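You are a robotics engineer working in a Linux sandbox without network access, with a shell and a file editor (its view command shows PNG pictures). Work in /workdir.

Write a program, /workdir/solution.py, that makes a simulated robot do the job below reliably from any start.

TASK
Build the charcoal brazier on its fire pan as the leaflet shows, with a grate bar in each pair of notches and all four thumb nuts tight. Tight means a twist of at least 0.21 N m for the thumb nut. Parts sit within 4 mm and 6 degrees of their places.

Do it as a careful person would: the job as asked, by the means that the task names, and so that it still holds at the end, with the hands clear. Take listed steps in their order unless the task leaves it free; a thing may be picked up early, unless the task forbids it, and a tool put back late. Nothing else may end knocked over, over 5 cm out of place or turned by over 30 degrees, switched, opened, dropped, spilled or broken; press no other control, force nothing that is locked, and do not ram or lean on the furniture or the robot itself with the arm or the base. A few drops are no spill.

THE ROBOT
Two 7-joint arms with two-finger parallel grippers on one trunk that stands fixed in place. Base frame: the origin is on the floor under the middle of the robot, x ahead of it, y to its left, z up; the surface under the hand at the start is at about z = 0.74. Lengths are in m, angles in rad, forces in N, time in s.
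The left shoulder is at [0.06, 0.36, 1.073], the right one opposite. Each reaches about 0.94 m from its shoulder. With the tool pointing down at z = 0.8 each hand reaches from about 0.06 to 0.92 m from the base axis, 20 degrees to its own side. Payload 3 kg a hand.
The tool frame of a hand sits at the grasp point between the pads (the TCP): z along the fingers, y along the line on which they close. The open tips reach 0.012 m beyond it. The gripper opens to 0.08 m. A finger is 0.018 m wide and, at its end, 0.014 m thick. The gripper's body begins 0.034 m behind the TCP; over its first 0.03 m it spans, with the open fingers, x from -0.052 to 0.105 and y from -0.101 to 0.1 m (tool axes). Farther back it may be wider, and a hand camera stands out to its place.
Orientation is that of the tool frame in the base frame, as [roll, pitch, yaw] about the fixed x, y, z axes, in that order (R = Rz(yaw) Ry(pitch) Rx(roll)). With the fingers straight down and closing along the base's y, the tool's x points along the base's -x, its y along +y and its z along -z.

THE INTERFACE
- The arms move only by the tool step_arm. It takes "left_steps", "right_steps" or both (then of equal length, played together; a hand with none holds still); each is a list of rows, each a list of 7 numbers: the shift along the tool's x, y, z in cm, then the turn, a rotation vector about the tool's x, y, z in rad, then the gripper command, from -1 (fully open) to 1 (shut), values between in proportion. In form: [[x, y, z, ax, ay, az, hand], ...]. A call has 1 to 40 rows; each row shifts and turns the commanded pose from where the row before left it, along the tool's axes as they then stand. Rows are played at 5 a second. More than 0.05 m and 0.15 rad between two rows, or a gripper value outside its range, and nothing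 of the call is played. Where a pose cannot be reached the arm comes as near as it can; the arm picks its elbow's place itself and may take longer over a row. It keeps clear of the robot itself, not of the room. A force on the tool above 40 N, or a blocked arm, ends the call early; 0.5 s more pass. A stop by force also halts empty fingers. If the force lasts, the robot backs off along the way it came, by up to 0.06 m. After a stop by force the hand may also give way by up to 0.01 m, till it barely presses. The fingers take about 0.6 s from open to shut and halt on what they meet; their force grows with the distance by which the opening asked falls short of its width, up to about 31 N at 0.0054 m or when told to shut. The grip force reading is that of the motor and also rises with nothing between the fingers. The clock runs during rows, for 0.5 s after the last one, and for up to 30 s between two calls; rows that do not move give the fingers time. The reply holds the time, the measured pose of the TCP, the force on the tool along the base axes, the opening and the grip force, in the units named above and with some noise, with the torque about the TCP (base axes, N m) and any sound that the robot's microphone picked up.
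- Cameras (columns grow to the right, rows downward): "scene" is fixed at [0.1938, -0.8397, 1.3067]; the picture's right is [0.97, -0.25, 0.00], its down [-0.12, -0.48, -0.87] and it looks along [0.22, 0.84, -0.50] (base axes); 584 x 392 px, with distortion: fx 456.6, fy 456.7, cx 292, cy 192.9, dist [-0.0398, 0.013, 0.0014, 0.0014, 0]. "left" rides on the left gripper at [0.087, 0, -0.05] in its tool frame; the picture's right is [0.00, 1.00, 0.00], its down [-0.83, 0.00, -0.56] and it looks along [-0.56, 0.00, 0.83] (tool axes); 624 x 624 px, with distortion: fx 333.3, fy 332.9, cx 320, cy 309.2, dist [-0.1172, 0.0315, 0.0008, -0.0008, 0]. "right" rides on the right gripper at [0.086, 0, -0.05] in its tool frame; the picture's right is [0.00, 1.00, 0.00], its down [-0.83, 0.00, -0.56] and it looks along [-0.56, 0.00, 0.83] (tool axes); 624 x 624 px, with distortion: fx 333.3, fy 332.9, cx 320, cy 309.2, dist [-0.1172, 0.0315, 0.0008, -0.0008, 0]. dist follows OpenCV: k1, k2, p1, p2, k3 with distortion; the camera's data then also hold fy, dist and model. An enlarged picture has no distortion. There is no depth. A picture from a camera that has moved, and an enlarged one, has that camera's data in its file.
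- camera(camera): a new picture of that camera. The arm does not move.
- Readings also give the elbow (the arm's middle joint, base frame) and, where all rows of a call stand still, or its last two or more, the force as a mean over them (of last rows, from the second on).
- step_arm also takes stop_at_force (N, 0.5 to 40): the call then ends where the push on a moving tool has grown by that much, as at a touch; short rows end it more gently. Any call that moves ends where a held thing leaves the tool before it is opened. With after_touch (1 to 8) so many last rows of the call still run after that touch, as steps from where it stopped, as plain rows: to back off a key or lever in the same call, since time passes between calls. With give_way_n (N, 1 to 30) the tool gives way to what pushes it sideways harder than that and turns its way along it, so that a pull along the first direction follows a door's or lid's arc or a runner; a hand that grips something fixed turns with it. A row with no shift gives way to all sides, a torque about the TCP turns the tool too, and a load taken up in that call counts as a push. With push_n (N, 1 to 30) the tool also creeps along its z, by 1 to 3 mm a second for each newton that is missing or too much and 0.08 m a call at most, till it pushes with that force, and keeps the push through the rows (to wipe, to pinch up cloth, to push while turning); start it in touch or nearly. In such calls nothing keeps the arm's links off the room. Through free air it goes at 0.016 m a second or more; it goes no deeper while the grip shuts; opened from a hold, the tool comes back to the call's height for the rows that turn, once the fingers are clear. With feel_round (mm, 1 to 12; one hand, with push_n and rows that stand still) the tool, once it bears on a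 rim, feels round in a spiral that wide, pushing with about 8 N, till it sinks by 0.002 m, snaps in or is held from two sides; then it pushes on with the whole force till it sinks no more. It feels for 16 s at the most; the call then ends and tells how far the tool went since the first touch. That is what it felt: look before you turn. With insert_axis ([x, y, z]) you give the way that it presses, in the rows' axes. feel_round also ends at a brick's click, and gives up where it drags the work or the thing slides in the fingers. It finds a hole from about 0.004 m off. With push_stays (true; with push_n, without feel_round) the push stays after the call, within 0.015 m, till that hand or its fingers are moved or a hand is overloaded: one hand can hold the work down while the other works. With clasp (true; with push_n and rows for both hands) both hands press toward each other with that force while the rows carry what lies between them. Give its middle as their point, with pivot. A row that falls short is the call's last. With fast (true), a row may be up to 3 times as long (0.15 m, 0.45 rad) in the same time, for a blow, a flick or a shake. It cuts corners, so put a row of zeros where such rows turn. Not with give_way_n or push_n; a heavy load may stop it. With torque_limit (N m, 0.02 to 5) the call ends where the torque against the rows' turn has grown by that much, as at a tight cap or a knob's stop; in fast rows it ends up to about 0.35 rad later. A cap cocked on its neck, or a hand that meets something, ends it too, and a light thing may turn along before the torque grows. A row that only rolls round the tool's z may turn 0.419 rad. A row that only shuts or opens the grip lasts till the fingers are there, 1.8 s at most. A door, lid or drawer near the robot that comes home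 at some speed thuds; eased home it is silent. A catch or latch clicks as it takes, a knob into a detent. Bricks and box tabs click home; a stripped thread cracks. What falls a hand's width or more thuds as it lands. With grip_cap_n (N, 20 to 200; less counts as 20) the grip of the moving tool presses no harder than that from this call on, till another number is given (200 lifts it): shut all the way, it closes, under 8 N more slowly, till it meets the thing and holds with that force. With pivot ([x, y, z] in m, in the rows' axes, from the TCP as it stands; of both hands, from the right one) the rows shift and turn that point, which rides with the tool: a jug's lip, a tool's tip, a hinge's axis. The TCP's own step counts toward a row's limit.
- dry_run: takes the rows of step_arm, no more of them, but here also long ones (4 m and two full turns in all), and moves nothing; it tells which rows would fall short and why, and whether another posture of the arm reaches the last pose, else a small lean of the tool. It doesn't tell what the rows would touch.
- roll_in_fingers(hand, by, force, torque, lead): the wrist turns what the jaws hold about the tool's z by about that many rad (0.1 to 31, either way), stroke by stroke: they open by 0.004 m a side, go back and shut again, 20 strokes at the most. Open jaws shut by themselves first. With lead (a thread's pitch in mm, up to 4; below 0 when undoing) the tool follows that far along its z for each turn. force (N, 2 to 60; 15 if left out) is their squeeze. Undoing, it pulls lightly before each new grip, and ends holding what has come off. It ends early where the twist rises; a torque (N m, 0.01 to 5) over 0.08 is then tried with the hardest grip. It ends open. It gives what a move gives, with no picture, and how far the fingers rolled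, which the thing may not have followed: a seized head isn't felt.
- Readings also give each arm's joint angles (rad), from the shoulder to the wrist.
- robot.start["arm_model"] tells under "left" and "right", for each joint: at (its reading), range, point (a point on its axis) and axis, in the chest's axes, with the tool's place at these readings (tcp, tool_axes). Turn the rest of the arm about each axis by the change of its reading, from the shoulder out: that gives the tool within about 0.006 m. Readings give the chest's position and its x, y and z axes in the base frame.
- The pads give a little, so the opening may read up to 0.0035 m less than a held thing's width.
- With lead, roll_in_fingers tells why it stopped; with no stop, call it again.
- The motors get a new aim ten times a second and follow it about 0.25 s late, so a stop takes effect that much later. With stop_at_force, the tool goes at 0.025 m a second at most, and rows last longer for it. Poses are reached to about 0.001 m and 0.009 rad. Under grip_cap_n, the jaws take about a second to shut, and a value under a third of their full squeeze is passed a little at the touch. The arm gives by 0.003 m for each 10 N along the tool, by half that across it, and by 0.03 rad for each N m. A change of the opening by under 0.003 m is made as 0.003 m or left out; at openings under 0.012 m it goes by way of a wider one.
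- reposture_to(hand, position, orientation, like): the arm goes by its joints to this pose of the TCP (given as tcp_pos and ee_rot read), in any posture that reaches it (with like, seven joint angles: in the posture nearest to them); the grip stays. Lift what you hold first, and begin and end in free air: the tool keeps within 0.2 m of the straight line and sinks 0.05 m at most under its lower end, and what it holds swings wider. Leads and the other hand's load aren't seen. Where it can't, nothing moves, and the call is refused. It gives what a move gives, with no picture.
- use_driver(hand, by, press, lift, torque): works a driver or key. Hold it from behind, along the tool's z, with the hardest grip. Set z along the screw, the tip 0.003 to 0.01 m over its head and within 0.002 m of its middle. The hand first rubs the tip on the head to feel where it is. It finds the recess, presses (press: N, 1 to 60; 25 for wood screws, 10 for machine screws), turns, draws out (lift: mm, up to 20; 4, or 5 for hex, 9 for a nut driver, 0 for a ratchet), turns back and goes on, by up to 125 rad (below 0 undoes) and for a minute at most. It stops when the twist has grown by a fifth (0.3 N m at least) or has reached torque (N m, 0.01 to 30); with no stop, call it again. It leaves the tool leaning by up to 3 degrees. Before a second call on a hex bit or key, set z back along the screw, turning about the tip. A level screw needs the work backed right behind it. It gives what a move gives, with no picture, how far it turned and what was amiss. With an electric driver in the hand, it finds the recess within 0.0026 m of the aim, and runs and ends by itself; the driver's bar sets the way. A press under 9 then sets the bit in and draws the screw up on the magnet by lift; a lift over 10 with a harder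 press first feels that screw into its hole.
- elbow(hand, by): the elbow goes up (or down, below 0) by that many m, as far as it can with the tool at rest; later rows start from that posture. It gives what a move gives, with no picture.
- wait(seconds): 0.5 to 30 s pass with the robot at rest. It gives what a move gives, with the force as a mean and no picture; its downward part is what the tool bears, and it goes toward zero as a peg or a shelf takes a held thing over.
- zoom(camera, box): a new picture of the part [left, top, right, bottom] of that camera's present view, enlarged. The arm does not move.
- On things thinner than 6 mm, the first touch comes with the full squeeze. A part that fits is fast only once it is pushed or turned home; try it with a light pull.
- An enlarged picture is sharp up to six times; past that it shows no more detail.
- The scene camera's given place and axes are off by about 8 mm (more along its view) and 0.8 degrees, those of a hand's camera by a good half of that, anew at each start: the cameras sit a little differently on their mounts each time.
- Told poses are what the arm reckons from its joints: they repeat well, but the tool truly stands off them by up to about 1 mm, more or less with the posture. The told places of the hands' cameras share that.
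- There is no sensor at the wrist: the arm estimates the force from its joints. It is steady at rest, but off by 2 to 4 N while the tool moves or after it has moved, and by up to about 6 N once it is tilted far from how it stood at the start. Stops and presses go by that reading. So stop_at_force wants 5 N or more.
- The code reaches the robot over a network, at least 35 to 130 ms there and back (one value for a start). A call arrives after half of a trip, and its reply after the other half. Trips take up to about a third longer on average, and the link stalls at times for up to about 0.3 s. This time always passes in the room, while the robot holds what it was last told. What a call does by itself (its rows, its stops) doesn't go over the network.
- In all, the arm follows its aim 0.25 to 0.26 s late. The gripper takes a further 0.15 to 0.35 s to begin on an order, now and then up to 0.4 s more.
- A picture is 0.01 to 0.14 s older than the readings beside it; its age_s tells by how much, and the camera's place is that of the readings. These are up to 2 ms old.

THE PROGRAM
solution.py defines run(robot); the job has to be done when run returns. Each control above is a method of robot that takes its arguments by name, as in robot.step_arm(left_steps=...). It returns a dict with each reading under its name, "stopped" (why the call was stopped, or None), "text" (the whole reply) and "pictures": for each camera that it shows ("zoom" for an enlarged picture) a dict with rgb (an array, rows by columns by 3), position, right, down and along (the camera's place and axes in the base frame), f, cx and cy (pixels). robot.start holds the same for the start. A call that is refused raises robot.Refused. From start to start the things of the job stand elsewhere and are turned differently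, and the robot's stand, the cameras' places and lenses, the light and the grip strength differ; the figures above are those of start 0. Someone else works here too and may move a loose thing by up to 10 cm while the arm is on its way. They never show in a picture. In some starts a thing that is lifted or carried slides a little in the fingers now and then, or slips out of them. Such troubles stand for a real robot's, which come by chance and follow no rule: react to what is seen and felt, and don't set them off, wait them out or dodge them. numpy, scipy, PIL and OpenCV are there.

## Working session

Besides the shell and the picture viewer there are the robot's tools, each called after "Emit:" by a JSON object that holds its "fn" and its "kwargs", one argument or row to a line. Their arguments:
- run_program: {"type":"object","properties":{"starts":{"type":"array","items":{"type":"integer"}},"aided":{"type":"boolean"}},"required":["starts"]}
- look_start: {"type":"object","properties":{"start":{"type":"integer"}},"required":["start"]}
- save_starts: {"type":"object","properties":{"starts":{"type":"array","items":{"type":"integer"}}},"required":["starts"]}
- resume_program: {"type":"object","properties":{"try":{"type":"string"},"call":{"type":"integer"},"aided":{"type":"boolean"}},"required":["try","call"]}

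Start 0 reads:
time_s: 0.0
left_tcp_pos: [0.5154, 0.1305, 1.0026]
left_ee_rot: [-3.14, 0.002, 3.14]
left_contact_force: [0.0, 0.0, 0.0]
left_ft_torque: [0.0, 0.0, 0.0]
left_width: 0.08
left_grasp_force: 0.1
left_joint angles: [0.361, -0.03, 0.105, 2.292, 0.005, 0.876, 0.463]
left_elbow: [0.125, 0.3259, 1.3911]
right_tcp_pos: [0.5456, -0.2686, 1.0553]
right_ee_rot: [3.141, 0.0, 3.14]
right_contact_force: [0.0, 0.0, 0.0]
right_ft_torque: [0.0, 0.0, 0.0]
right_width: 0.08
right_grasp_force: 0.1
right_joint angles: [0.093, -0.141, 0.091, 2.274, 0.016, 1.009, 0.175]
right_elbow: [0.096, -0.349, 1.3968]
chest position: [-0.0, -0.0, 1.073]
chest axes: [[1.0, -0.0002, 0.0], [0.0002, 1.0, 0.0], [0.0, 0.0, 1.0]]
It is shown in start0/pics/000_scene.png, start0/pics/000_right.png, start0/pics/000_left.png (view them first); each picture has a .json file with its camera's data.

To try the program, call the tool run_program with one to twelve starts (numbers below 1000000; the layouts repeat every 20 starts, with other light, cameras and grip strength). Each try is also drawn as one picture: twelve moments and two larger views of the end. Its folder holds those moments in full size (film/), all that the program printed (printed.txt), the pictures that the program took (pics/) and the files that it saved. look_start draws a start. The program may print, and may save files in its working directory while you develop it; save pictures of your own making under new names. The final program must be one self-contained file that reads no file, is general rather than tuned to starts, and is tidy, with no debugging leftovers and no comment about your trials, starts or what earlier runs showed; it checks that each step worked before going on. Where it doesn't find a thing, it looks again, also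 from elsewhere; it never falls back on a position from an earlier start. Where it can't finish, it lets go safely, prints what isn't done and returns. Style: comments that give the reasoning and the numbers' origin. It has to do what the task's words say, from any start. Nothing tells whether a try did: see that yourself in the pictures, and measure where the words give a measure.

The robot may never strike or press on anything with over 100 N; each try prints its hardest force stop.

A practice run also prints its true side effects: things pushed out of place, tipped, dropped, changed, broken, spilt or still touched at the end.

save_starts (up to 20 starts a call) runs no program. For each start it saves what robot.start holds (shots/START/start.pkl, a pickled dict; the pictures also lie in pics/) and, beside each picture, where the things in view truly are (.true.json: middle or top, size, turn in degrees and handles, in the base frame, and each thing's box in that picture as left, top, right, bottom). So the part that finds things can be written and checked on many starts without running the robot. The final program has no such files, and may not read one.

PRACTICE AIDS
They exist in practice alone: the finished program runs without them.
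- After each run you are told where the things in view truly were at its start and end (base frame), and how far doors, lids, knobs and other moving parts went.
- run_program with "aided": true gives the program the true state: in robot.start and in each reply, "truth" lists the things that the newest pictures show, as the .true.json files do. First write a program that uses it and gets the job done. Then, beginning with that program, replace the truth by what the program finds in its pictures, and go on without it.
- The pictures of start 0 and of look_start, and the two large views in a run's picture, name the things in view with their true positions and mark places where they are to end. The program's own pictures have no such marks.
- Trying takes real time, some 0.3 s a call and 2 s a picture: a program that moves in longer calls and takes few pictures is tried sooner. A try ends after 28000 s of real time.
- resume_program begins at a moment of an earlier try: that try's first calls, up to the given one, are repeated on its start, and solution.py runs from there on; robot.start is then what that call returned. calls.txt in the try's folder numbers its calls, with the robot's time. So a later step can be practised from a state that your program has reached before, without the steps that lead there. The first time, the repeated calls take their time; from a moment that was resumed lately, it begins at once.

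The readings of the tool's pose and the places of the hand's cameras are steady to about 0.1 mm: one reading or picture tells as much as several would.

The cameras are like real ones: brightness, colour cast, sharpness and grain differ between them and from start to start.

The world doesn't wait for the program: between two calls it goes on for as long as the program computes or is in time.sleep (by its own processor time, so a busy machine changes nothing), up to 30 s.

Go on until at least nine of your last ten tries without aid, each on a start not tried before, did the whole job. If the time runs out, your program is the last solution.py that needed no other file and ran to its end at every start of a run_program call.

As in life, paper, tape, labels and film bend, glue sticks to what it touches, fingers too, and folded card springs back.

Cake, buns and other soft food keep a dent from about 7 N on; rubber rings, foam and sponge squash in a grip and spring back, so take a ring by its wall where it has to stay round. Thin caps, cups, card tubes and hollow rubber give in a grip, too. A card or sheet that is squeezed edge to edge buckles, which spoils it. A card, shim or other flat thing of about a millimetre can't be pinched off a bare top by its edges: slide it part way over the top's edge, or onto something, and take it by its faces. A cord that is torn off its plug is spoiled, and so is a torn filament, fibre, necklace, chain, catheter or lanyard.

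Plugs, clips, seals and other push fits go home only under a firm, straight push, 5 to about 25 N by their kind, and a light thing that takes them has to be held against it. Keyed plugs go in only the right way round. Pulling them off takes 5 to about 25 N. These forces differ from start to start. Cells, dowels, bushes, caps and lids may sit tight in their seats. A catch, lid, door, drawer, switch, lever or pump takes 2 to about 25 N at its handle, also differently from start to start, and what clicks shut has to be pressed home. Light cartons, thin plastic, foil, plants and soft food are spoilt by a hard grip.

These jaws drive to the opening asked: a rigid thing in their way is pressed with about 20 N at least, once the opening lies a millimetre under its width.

```bash
cd /workdir; ls -laR . | head -50; cat start0/pics/*.json; nproc; free -g; python3 -c "import cv2, scipy, numpy; print(cv2.__version__, scipy.__version__, numpy.__version__)"
```

```text
.:
total 16
drwxr-xr-x  4 agent agent 4096 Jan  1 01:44 .
drwxr-xr-x 22 root  root  4096 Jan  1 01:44 ..
drwxr-xr-x  2 agent agent 4096 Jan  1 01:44 pics
drwxr-xr-x  3 agent agent 4096 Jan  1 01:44 start0

./pics:
total 8
drwxr-xr-x 2 agent agent 4096 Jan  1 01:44 .
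drwxr-xr-x 4 agent agent 4096 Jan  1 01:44 ..

./start0:
total 12
drwxr-xr-x 3 agent agent 4096 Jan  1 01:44 .
drwxr-xr-x 4 agent agent 4096 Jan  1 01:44 ..
drwxr-xr-x 2 agent agent 4096 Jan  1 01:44 pics

./start0/pics:
total 1392
drwxr-xr-x 2 agent agent   4096 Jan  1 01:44 .
drwxr-xr-x 3 agent agent   4096 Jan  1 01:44 ..
-rw-r--r-- 1 agent agent    273 Jan  1  1970 000_left.json
-rw-r--r-- 1 agent agent 524168 Jan  1  1970 000_left.png
-rw-r--r-- 1 agent agent    275 Jan  1  1970 000_right.json
-rw-r--r-- 1 agent agent 556829 Jan  1  1970 000_right.png
-rw-r--r-- 1 agent agent    274 Jan  1  1970 000_scene.json
-rw-r--r-- 1 agent agent 320967 Jan  1  1970 000_scene.png
{"position": [0.4286, 0.13, 1.0528], "right": [0.0018, 1.0, -0.0012], "down": [0.8267, -0.0007, 0.5627], "along": [0.5626, -0.002, -0.8267], "f": 333.3, "cx": 320.0, "cy": 309.2, "fy": 332.9, "dist": [-0.1172, 0.0315, 0.0008, -0.0008, 0], "model": "radial", "age_s": 0.024}{"position": [0.4589, -0.2691, 1.1044], "right": [0.0014, 1.0, 0.0001], "down": [0.8274, -0.0012, 0.5617], "along": [0.5617, -0.0007, -0.8274], "f": 333.3, "cx": 320.0, "cy": 309.2, "fy": 332.9, "dist": [-0.1172, 0.0315, 0.0008, -0.0008, 0], "model": "radial", "age_s": 0.04}{"position": [0.1938, -0.8397, 1.3067], "right": [0.9681, -0.2505, 0.0], "down": [-0.1248, -0.4821, -0.8672], "along": [0.2173, 0.8395, -0.498], "f": 456.6, "cx": 292.0, "cy": 192.9, "fy": 456.7, "dist": [-0.0398, 0.013, 0.0014, 0.0014, 0], "model": "radial", "age_s": 0.03}2
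               total        used        free      shared  buff/cache   available
Mem:               3           0           3           0           0           3
Swap:              0           0           0
4.12.0 1.16.1 2.3.5
```

View /workdir/start0/pics/000_scene.png

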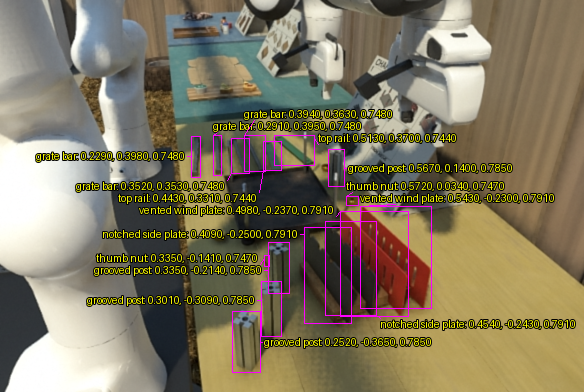

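View /workdir/start0/pics/000_right.png

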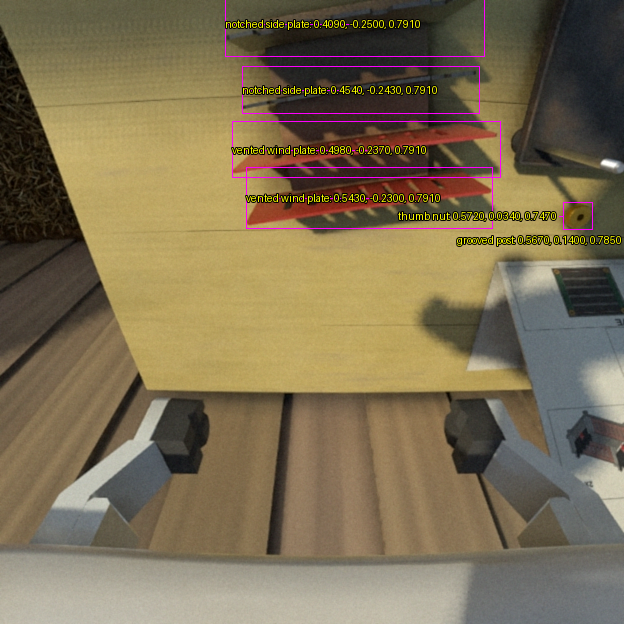

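View /workdir/start0/pics/000_left.png

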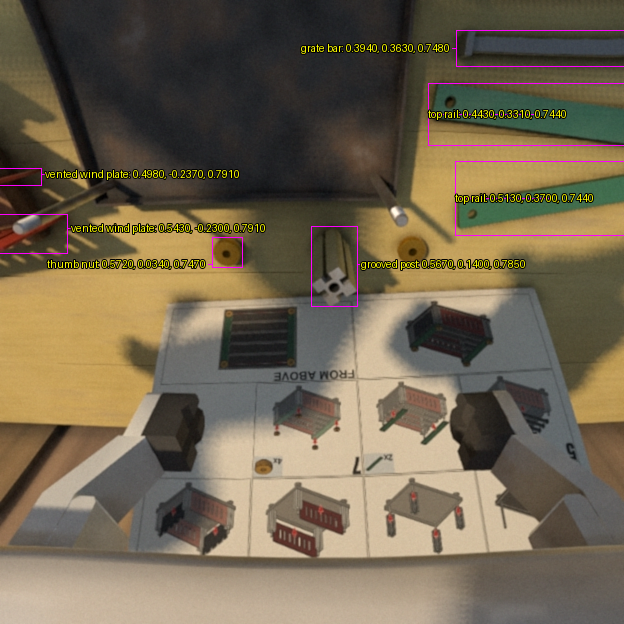

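Emit:
{"fn": "save_starts", "kwargs": {
  "starts": [0,1,2,3,4,5,6,7,8,9,10,11,12,13,14,15,16,17,18,19]
}}

```text
shots/0: start.pkl, pics/000_scene.true.json, pics/000_right.true.json, pics/000_left.true.json
shots/1: start.pkl, pics/000_scene.true.json, pics/000_right.true.json, pics/000_left.true.json
shots/2: start.pkl, pics/000_scene.true.json, pics/000_right.true.json, pics/000_left.true.json
shots/3: start.pkl, pics/000_scene.true.json, pics/000_right.true.json, pics/000_left.true.json
shots/4: start.pkl, pics/000_scene.true.json, pics/000_right.true.json, pics/000_left.true.json
shots/5: start.pkl, pics/000_scene.true.json, pics/000_right.true.json, pics/000_left.true.json
shots/6: start.pkl, pics/000_scene.true.json, pics/000_right.true.json, pics/000_left.true.json
shots/7: start.pkl, pics/000_scene.true.json, pics/000_right.true.json, pics/000_left.true.json
shots/8: start.pkl, pics/000_scene.true.json, pics/000_right.true.json, pics/000_left.true.json
shots/9: start.pkl, pics/000_scene.true.json, pics/000_right.true.json, pics/000_left.true.json
shots/10: start.pkl, pics/000_scene.true.json, pics/000_right.true.json, pics/000_left.true.json
shots/11: start.pkl, pics/000_scene.true.json, pics/000_right.true.json, pics/000_left.true.json
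shots/12: start.pkl, pics/000_scene.true.json, pics/000_right.true.json, pics/000_left.true.json
shots/13: start.pkl, pics/000_scene.true.json, pics/000_right.true.json, pics/000_left.true.json
shots/14: start.pkl, pics/000_scene.true.json, pics/000_right.true.json, pics/000_left.true.json
shots/15: start.pkl, pics/000_scene.true.json, pics/000_right.true.json, pics/000_left.true.json
shots/16: start.pkl, pics/000_scene.true.json, pics/000_right.true.json, pics/000_left.true.json
shots/17: start.pkl, pics/000_scene.true.json, pics/000_right.true.json, pics/000_left.true.json
shots/18: start.pkl, pics/000_scene.true.json, pics/000_right.true.json, pics/000_left.true.json
shots/19: start.pkl, pics/000_scene.true.json, pics/000_right.true.json, pics/000_left.true.json
```

```bash
cd /workdir; ls -R shots/0; cat shots/0/pics/000_scene.true.json; echo; cat shots/0/pics/000_left.true.json; python3 -c "
import pickle
d=pickle.load(open('shots/0/start.pkl','rb'))
for k,v in d.items():
    if k=='pictures': print(k, {c:list(p.keys()) for c,p in v.items()})
    else: print(k, v)
"
```

```text
shots/0:
pics
start.pkl

shots/0/pics:
000_left.json
000_left.png
000_left.true.json
000_right.json
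000_right.png
000_right.true.json
000_scene.json
000_scene.png
000_scene.true.json
{"time_s": 0.0, "things": [{"name": "grooved post", "centre": [0.567, 0.14, 0.785], "size": [0.026, 0.026, 0.09], "yaw": 36.0, "tilt": 0, "foot_top_z": [0.74, 0.83], "box": [328, 149, 344, 186]}, {"name": "grate bar", "centre": [0.229, 0.398, 0.748], "size": [0.248, 0.016, 0.016], "yaw": -96.0, "tilt": 0, "foot_top_z": [0.74, 0.756], "box": [191, 136, 200, 177]}, {"name": "grooved post", "centre": [0.301, -0.309, 0.785], "size": [0.026, 0.026, 0.09], "yaw": -7.0, "tilt": 0, "foot_top_z": [0.74, 0.83], "box": [261, 281, 281, 336]}, {"name": "grate bar", "centre": [0.291, 0.395, 0.748], "size": [0.248, 0.016, 0.016], "yaw": -95.0, "tilt": 0, "foot_top_z": [0.74, 0.756], "box": [213, 135, 221, 175]}, {"name": "grooved post", "centre": [0.252, -0.365, 0.785], "size": [0.026, 0.026, 0.09], "yaw": 140.0, "tilt": 0, "foot_top_z": [0.74, 0.83], "box": [232, 311, 260, 372]}, {"name": "grate bar", "centre": [0.352, 0.353, 0.748], "size": [0.248, 0.016, 0.016], "yaw": -90.0, "tilt": 0, "foot_top_z": [0.74, 0.756], "box": [231, 138, 249, 173]}, {"name": "grooved post", "centre": [0.335, -0.214, 0.785], "size": [0.026, 0.026, 0.09], "yaw": -68.0, "tilt": 0, "foot_top_z": [0.74, 0.83], "box": [268, 242, 289, 293]}, {"name": "grate bar", "centre": [0.394, 0.363, 0.748], "size": [0.248, 0.016, 0.016], "yaw": -89.0, "tilt": 0, "foot_top_z": [0.74, 0.756], "box": [244, 135, 265, 171]}, {"name": "vented wind plate", "centre": [0.498, -0.237, 0.791], "size": [0.214, 0.003, 0.086], "yaw": -81.0, "tilt": 0, "foot_top_z": [0.748, 0.834], "box": [340, 211, 408, 316]}, {"name": "notched side plate", "centre": [0.409, -0.25, 0.791], "size": [0.174, 0.003, 0.086], "yaw": -81.0, "tilt": 0, "foot_top_z": [0.748, 0.834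], "box": [304, 227, 351, 323]}, {"name": "top rail", "centre": [0.443, 0.331, 0.744], "size": [0.216, 0.026, 0.008], "yaw": -94.0, "tilt": 0, "foot_top_z": [0.74, 0.748], "box": [263, 141, 281, 170]}, {"name": "vented wind plate", "centre": [0.543, -0.23, 0.791], "size": [0.214, 0.003, 0.086], "yaw": -81.0, "tilt": 0, "foot_top_z": [0.748, 0.834], "box": [360, 206, 431, 308]}, {"name": "notched side plate", "centre": [0.454, -0.243, 0.791], "size": [0.174, 0.003, 0.086], "yaw": -81.0, "tilt": 0, "foot_top_z": [0.748, 0.834], "box": [325, 221, 376, 315]}, {"name": "top rail", "centre": [0.513, 0.37, 0.744], "size": [0.216, 0.026, 0.008], "yaw": -79.0, "tilt": 0, "foot_top_z": [0.74, 0.748], "box": [274, 135, 314, 165]}, {"name": "thumb nut", "centre": [0.572, 0.034, 0.747], "size": [0.029, 0.029, 0.014], "yaw": 57.0, "tilt": 0, "foot_top_z": [0.74, 0.754], "box": [346, 196, 358, 205]}, {"name": "thumb nut", "centre": [0.335, -0.141, 0.747], "size": [0.029, 0.029, 0.014], "yaw": 145.0, "tilt": 0, "foot_top_z": [0.74, 0.754], "box": [264, 255, 269, 266]}]}
{"time_s": 0.0, "things": [{"name": "grooved post", "centre": [0.567, 0.14, 0.785], "size": [0.026, 0.026, 0.09], "yaw": 36.0, "tilt": 0, "foot_top_z": [0.74, 0.83], "box": [311, 226, 357, 306]}, {"name": "grate bar", "centre": [0.229, 0.398, 0.748], "size": [0.248, 0.016, 0.016], "yaw": -96.0, "tilt": 0, "foot_top_z": [0.74, 0.756]}, {"name": "grooved post", "centre": [0.301, -0.309, 0.785], "size": [0.026, 0.026, 0.09], "yaw": -7.0, "tilt": 0, "foot_top_z": [0.74, 0.83]}, {"name": "grate bar", "centre": [0.291, 0.395, 0.748], "size": [0.248, 0.016, 0.016], "yaw": -95.0, "tilt": 0, "foot_top_z": [0.74, 0.756]}, {"name": "grooved post", "centre": [0.252, -0.365, 0.785], "size": [0.026, 0.026, 0.09], "yaw": 140.0, "tilt":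 0, "foot_top_z": [0.74, 0.83]}, {"name": "grate bar", "centre": [0.352, 0.353, 0.748], "size": [0.248, 0.016, 0.016], "yaw": -90.0, "tilt": 0, "foot_top_z": [0.74, 0.756]}, {"name": "grooved post", "centre": [0.335, -0.214, 0.785], "size": [0.026, 0.026, 0.09], "yaw": -68.0, "tilt": 0, "foot_top_z": [0.74, 0.83]}, {"name": "grate bar", "centre": [0.394, 0.363, 0.748], "size": [0.248, 0.016, 0.016], "yaw": -89.0, "tilt": 0, "foot_top_z": [0.74, 0.756], "box": [456, 30, 639, 66]}, {"name": "vented wind plate", "centre": [0.498, -0.237, 0.791], "size": [0.214, 0.003, 0.086], "yaw": -81.0, "tilt": 0, "foot_top_z": [0.748, 0.834], "box": [-4, 168, 41, 185]}, {"name": "notched side plate", "centre": [0.409, -0.25, 0.791], "size": [0.174, 0.003, 0.086], "yaw": -81.0, "tilt": 0, "foot_top_z": [0.748, 0.834]}, {"name": "top rail", "centre": [0.443, 0.331, 0.744], "size": [0.216, 0.026, 0.008], "yaw": -94.0, "tilt": 0, "foot_top_z": [0.74, 0.748], "box": [428, 83, 640, 145]}, {"name": "vented wind plate", "centre": [0.543, -0.23, 0.791], "size": [0.214, 0.003, 0.086], "yaw": -81.0, "tilt": 0, "foot_top_z": [0.748, 0.834], "box": [-6, 214, 67, 253]}, {"name": "notched side plate", "centre": [0.454, -0.243, 0.791], "size": [0.174, 0.003, 0.086], "yaw": -81.0, "tilt": 0, "foot_top_z": [0.748, 0.834]}, {"name": "top rail", "centre": [0.513, 0.37, 0.744], "size": [0.216, 0.026, 0.008], "yaw": -79.0, "tilt": 0, "foot_top_z": [0.74, 0.748], "box": [455, 161, 644, 235]}, {"name": "thumb nut", "centre": [0.572, 0.034, 0.747], "size": [0.029, 0.029, 0.014], "yaw": 57.0, "tilt": 0, "foot_top_z": [0.74, 0.754], "box": [212, 237, 242, 267]}, {"name": "thumb nut", "centre": [0.335, -0.141, 0.747], "size": [0.029, 0.029, 0.014], "yaw": 145.0, "tilt": 0, "foot_top_z": [0.74, 0.754]}]}stopped None
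text time_s: 0.0
left_tcp_pos: [0.5154, 0.1305, 1.0026]
left_ee_rot: [-3.14, 0.002, 3.14]
left_contact_force: [0.0, 0.0, 0.0]
left_ft_torque: [0.0, 0.0, 0.0]
left_width: 0.08
left_grasp_force: 0.1
left_joint angles: [0.361, -0.03, 0.105, 2.292, 0.005, 0.876, 0.463]
left_elbow: [0.125, 0.3259, 1.3911]
right_tcp_pos: [0.5456, -0.2686, 1.0553]
right_ee_rot: [3.141, 0.0, 3.14]
right_contact_force: [0.0, 0.0, 0.0]
right_ft_torque: [0.0, 0.0, 0.0]
right_width: 0.08
right_grasp_force: 0.1
right_joint angles: [0.093, -0.141, 0.091, 2.274, 0.016, 1.009, 0.175]
right_elbow: [0.096, -0.349, 1.3968]
chest position: [-0.0, -0.0, 1.073]
chest axes: [[1.0, -0.0002, 0.0], [0.0002, 1.0, 0.0], [0.0, 0.0, 1.0]]
time_s 0.0
left_tcp_pos [0.5154, 0.1305, 1.0026]
left_ee_rot [-3.14, 0.002, 3.14]
left_contact_force [0.0, 0.0, 0.0]
left_ft_torque [0.0, 0.0, 0.0]
left_width 0.08
left_grasp_force 0.1
left_joint angles [0.361, -0.03, 0.105, 2.292, 0.005, 0.876, 0.463]
left_elbow [0.125, 0.3259, 1.3911]
right_tcp_pos [0.5456, -0.2686, 1.0553]
right_ee_rot [3.141, 0.0, 3.14]
right_contact_force [0.0, 0.0, 0.0]
right_ft_torque [0.0, 0.0, 0.0]
right_width 0.08
right_grasp_force 0.1
right_joint angles [0.093, -0.141, 0.091, 2.274, 0.016, 1.009, 0.175]
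right_elbow [0.096, -0.349, 1.3968]
chest position [-0.0, -0.0, 1.073]
chest axes [[1.0, -0.0002, 0.0], [0.0002, 1.0, 0.0], [0.0, 0.0, 1.0]]
pictures {'scene': ['position', 'right', 'down', 'along', 'f', 'cx', 'cy', 'fy', 'dist', 'model', 'age_s', 'rgb'], 'right': ['position', 'right', 'down', 'along', 'f', 'cx', 'cy', 'fy', 'dist', 'model', 'age_s', 'rgb'], 'left': ['position', 'right', 'down', 'along', 'f', 'cx', 'cy', 'fy', 'dist', 'model', 'age_s', 'rgb']}
arm_model {'left': {'at': [0.36128, -0.02897, 0.10489, 2.29232, 0.00454, 0.87685, 0.46234], 'range': [[-2.86234, 2.86234], [-1.72788, 1.72788], [-2.86234, 2.86234], [0.10472, 3.03687], [-2.86234, 2.86234], [-0.57596, 3.12414], [-3.64774, 2.07694]], 'point': [[0.06, 0.36, 0.0], [0.06, 0.36, 0.0], [0.0514, 0.3632, 0.3159], [0.1251, 0.3262, 0.3182], [0.4364, 0.1701, 0.1365], [0.4364, 0.1701, 0.1365], [0.5152, 0.1307, 0.0296]], 'axis': [[0.0, 0.0, -1.0], [0.3535, 0.9354, 0.0], [0.0271, -0.0102, -0.9996], [0.4495, 0.8933, 0.003], [-0.6882, 0.3442, 0.6387], [0.4469, 0.8946, -0.0005], [-0.0009, 0.0009, 1.0]], 'slides': [False, False, False, False, False, False, False], 'tcp': [0.5153, 0.1306, -0.0704], 'tool_axes': [[-1.0, 0.001, -0.0009], [0.001, 1.0, -0.0009], [0.0009, -0.0009, -1.0]]}, 'right': {'at': [0.09303, -0.1405, 0.09058, 2.27381, 0.01588, 1.00828, 0.17488], 'range': [[-2.86234, 2.86234], [-1.72788, 1.72788], [-2.86234, 2.86234], [0.10472, 3.03687], [-2.86234, 2.86234], [-0.57596, 3.12414], [-3.64774, 2.07694]], 'point': [[0.06, -0.36, 0.0], [0.06, -0.36, 0.0], [0.0159, -0.3641, 0.3129], [0.0962, -0.3491, 0.3244], [0.4592, -0.2838, 0.1892], [0.4592, -0.2838, 0.1892], [0.5458, -0.2685, 0.0822]], 'axis': [[0.0, 0.0, 1.0], [-0.0928, 0.9957, 0.0], [-0.1395, -0.013, 0.9901], [-0.1816, 0.9833, -0.0127], [0.8328, 0.147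, -0.5337], [-0.1733, 0.9849, 0.0007], [-0.0006, 0.0006, -1.0]], 'slides': [False, False, False, False, False, False, False], 'tcp': [0.5457, -0.2685, -0.0178], 'tool_axes': [[-1.0, 0.0007, 0.0006], [0.0007, 1.0, 0.0006], [-0.0006, 0.0006, -1.0]]}}
```

```bash
cd /workdir; mkdir -p tmp; python3 -c "
import pickle, numpy as np, cv2
for cam,w in (('scene',1),):
  for b in range(2):
    ims=[]
    for s in range(b*10,b*10+10):
        d=pickle.load(open(f'shots/{s}/start.pkl','rb'))
        im=d['pictures'][cam]['rgb'][:,:,::-1].copy()
        cv2.putText(im,str(s),(10,30),0,1,(0,0,255),2)
        ims.append(im)
    ims+= [np.zeros_like(im)]*2
    cv2.imwrite(f'tmp/{cam}{b}.png',np.vstack([np.hstack(ims[i*3:i*3+3]) for i in range(4)]))
for s in range(20):
    d=pickle.load(open(f'shots/{s}/start.pkl','rb'))
    print(s,d['left_tcp_pos'],d['right_tcp_pos'],d['pictures']['scene']['position'],d['chest position'],d['pictures']['left']['f'],d['pictures']['left']['dist'], d['pictures']['left']['rgb'].shape)
"
```

```text
0 [0.5154, 0.1305, 1.0026] [0.5456, -0.2686, 1.0553] [ 0.1938 -0.8397  1.3067] [-0.0, -0.0, 1.073] 333.3 [-0.1172  0.0315  0.0008 -0.0008  0.    ] (624, 624, 3)
1 [0.4804, 0.0682, 1.0384] [0.5294, -0.3133, 1.068] [0.0808 0.7519 1.5502] [-0.0, 0.0, 1.0731] 333.3 [-0.1172  0.0315  0.0008 -0.0008  0.    ] (624, 624, 3)
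2 [0.5788, 0.0056, 1.0455] [0.3974, -0.4071, 1.1034] [-0.0539  1.0844  1.5866] [0.0001, -0.0001, 1.073] 333.3 [-0.1172  0.0315  0.0008 -0.0008  0.    ] (624, 624, 3)
3 [0.5711, 0.1478, 1.0308] [0.4046, -0.3381, 1.0661] [ 0.1411 -0.8686  1.2403] [-0.0001, -0.0, 1.0731] 333.3 [-0.1172  0.0315  0.0008 -0.0008  0.    ] (624, 624, 3)
4 [0.565, 0.2433, 1.0595] [0.5537, -0.3058, 1.0556] [ 0.1856 -0.727   1.2145] [0.0001, 0.0001, 1.0729] 333.3 [-0.1172  0.0315  0.0008 -0.0008  0.    ] (624, 624, 3)
5 [0.4785, 0.0794, 1.0026] [0.5272, -0.3944, 1.1005] [0.0081 0.7004 1.5178] [-0.0, -0.0001, 1.0729] 333.3 [-0.1172  0.0315  0.0008 -0.0008  0.    ] (624, 624, 3)
6 [0.4077, -0.0482, 1.0781] [0.3946, -0.4689, 1.017] [-0.9327 -1.4736  2.126 ] [0.0001, 0.0001, 1.0728] 333.3 [-0.1172  0.0315  0.0008 -0.0008  0.    ] (624, 624, 3)
7 [0.6657, 0.1659, 1.1005] [0.5434, -0.3223, 1.0048] [ 0.0492 -0.6415  1.4204] [0.0001, 0.0001, 1.0729] 333.3 [-0.1172  0.0315  0.0008 -0.0008  0.    ] (624, 624, 3)
8 [0.4071, 0.0508, 1.0594] [0.3728, -0.3853, 1.0338] [0.0582 0.9917 1.6359] [0.0002, 0.0, 1.0728] 333.3 [-0.1172  0.0315  0.0008 -0.0008  0.    ] (624, 624, 3)
9 [0.5559, -0.008, 1.043] [0.3914, -0.4161, 1.1023] [0.1037 0.8146 1.305 ] [0.0003, -0.0, 1.0729] 333.3 [-0.1172  0.0315  0.0008 -0.0008  0.    ] (624, 624, 3)
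10 [0.6152, 0.1261, 1.0142] [0.4952, -0.4574, 1.0949] [ 0.0552 -0.6584  1.5194] [-0.0, 0.0002, 1.0731] 333.3 [-0.1172  0.0315  0.0008 -0.0008  0.    ] (624, 624, 3)
11 [0.4061, 0.0604, 1.0853] [0.4989, -0.3023, 1.0647] [0.1104 0.6179 1.639 ] [0.0002, -0.0001, 1.073] 333.3 [-0.1172  0.0315  0.0008 -0.0008  0.    ] (624, 624, 3)
12 [0.5458, 0.1085, 1.0153] [0.5491, -0.4016, 1.0559] [0.1789 0.7564 1.6387] [0.0, 0.0, 1.0731] 333.3 [-0.1172  0.0315  0.0008 -0.0008  0.    ] (624, 624, 3)
13 [0.6085, -0.0358, 1.0347] [0.4309, -0.4294, 1.0713] [-0.0162 -0.6642  1.5175] [0.0, 0.0, 1.0729] 333.3 [-0.1172  0.0315  0.0008 -0.0008  0.    ] (624, 624, 3)
14 [0.5403, 0.1257, 1.0093] [0.5234, -0.3567, 1.0672] [0.0553 0.8408 1.4484] [0.0, -0.0002, 1.073] 333.3 [-0.1172  0.0315  0.0008 -0.0008  0.    ] (624, 624, 3)
15 [0.5252, 0.2123, 1.0595] [0.5144, -0.2739, 1.0316] [ 0.1155 -0.1871  1.8097] [-0.0, -0.0001, 1.0728] 333.3 [-0.1172  0.0315  0.0008 -0.0008  0.    ] (624, 624, 3)
16 [0.5725, 0.2917, 1.0057] [0.567, -0.3082, 1.0141] [-0.0306  0.7296  1.4997] [-0.0001, 0.0002, 1.073] 333.3 [-0.1172  0.0315  0.0008 -0.0008  0.    ] (624, 624, 3)
17 [0.5664, 0.1218, 1.0265] [0.5752, -0.2926, 1.0199] [0.2182 0.8791 1.4727] [0.0001, -0.0, 1.0731] 333.3 [-0.1172  0.0315  0.0008 -0.0008  0.    ] (624, 624, 3)
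18 [0.6527, 0.2013, 1.0442] [0.4292, -0.2837, 1.0374] [0.0941 0.7235 1.5746] [-0.0, 0.0, 1.073] 333.3 [-0.1172  0.0315  0.0008 -0.0008  0.    ] (624, 624, 3)
19 [0.6793, 0.1422, 1.0734] [0.4941, -0.2743, 1.0751] [0.1263 0.7113 1.4249] [0.0002, -0.0, 1.0731] 333.3 [-0.1172  0.0315  0.0008 -0.0008  0.    ] (624, 624, 3)
```

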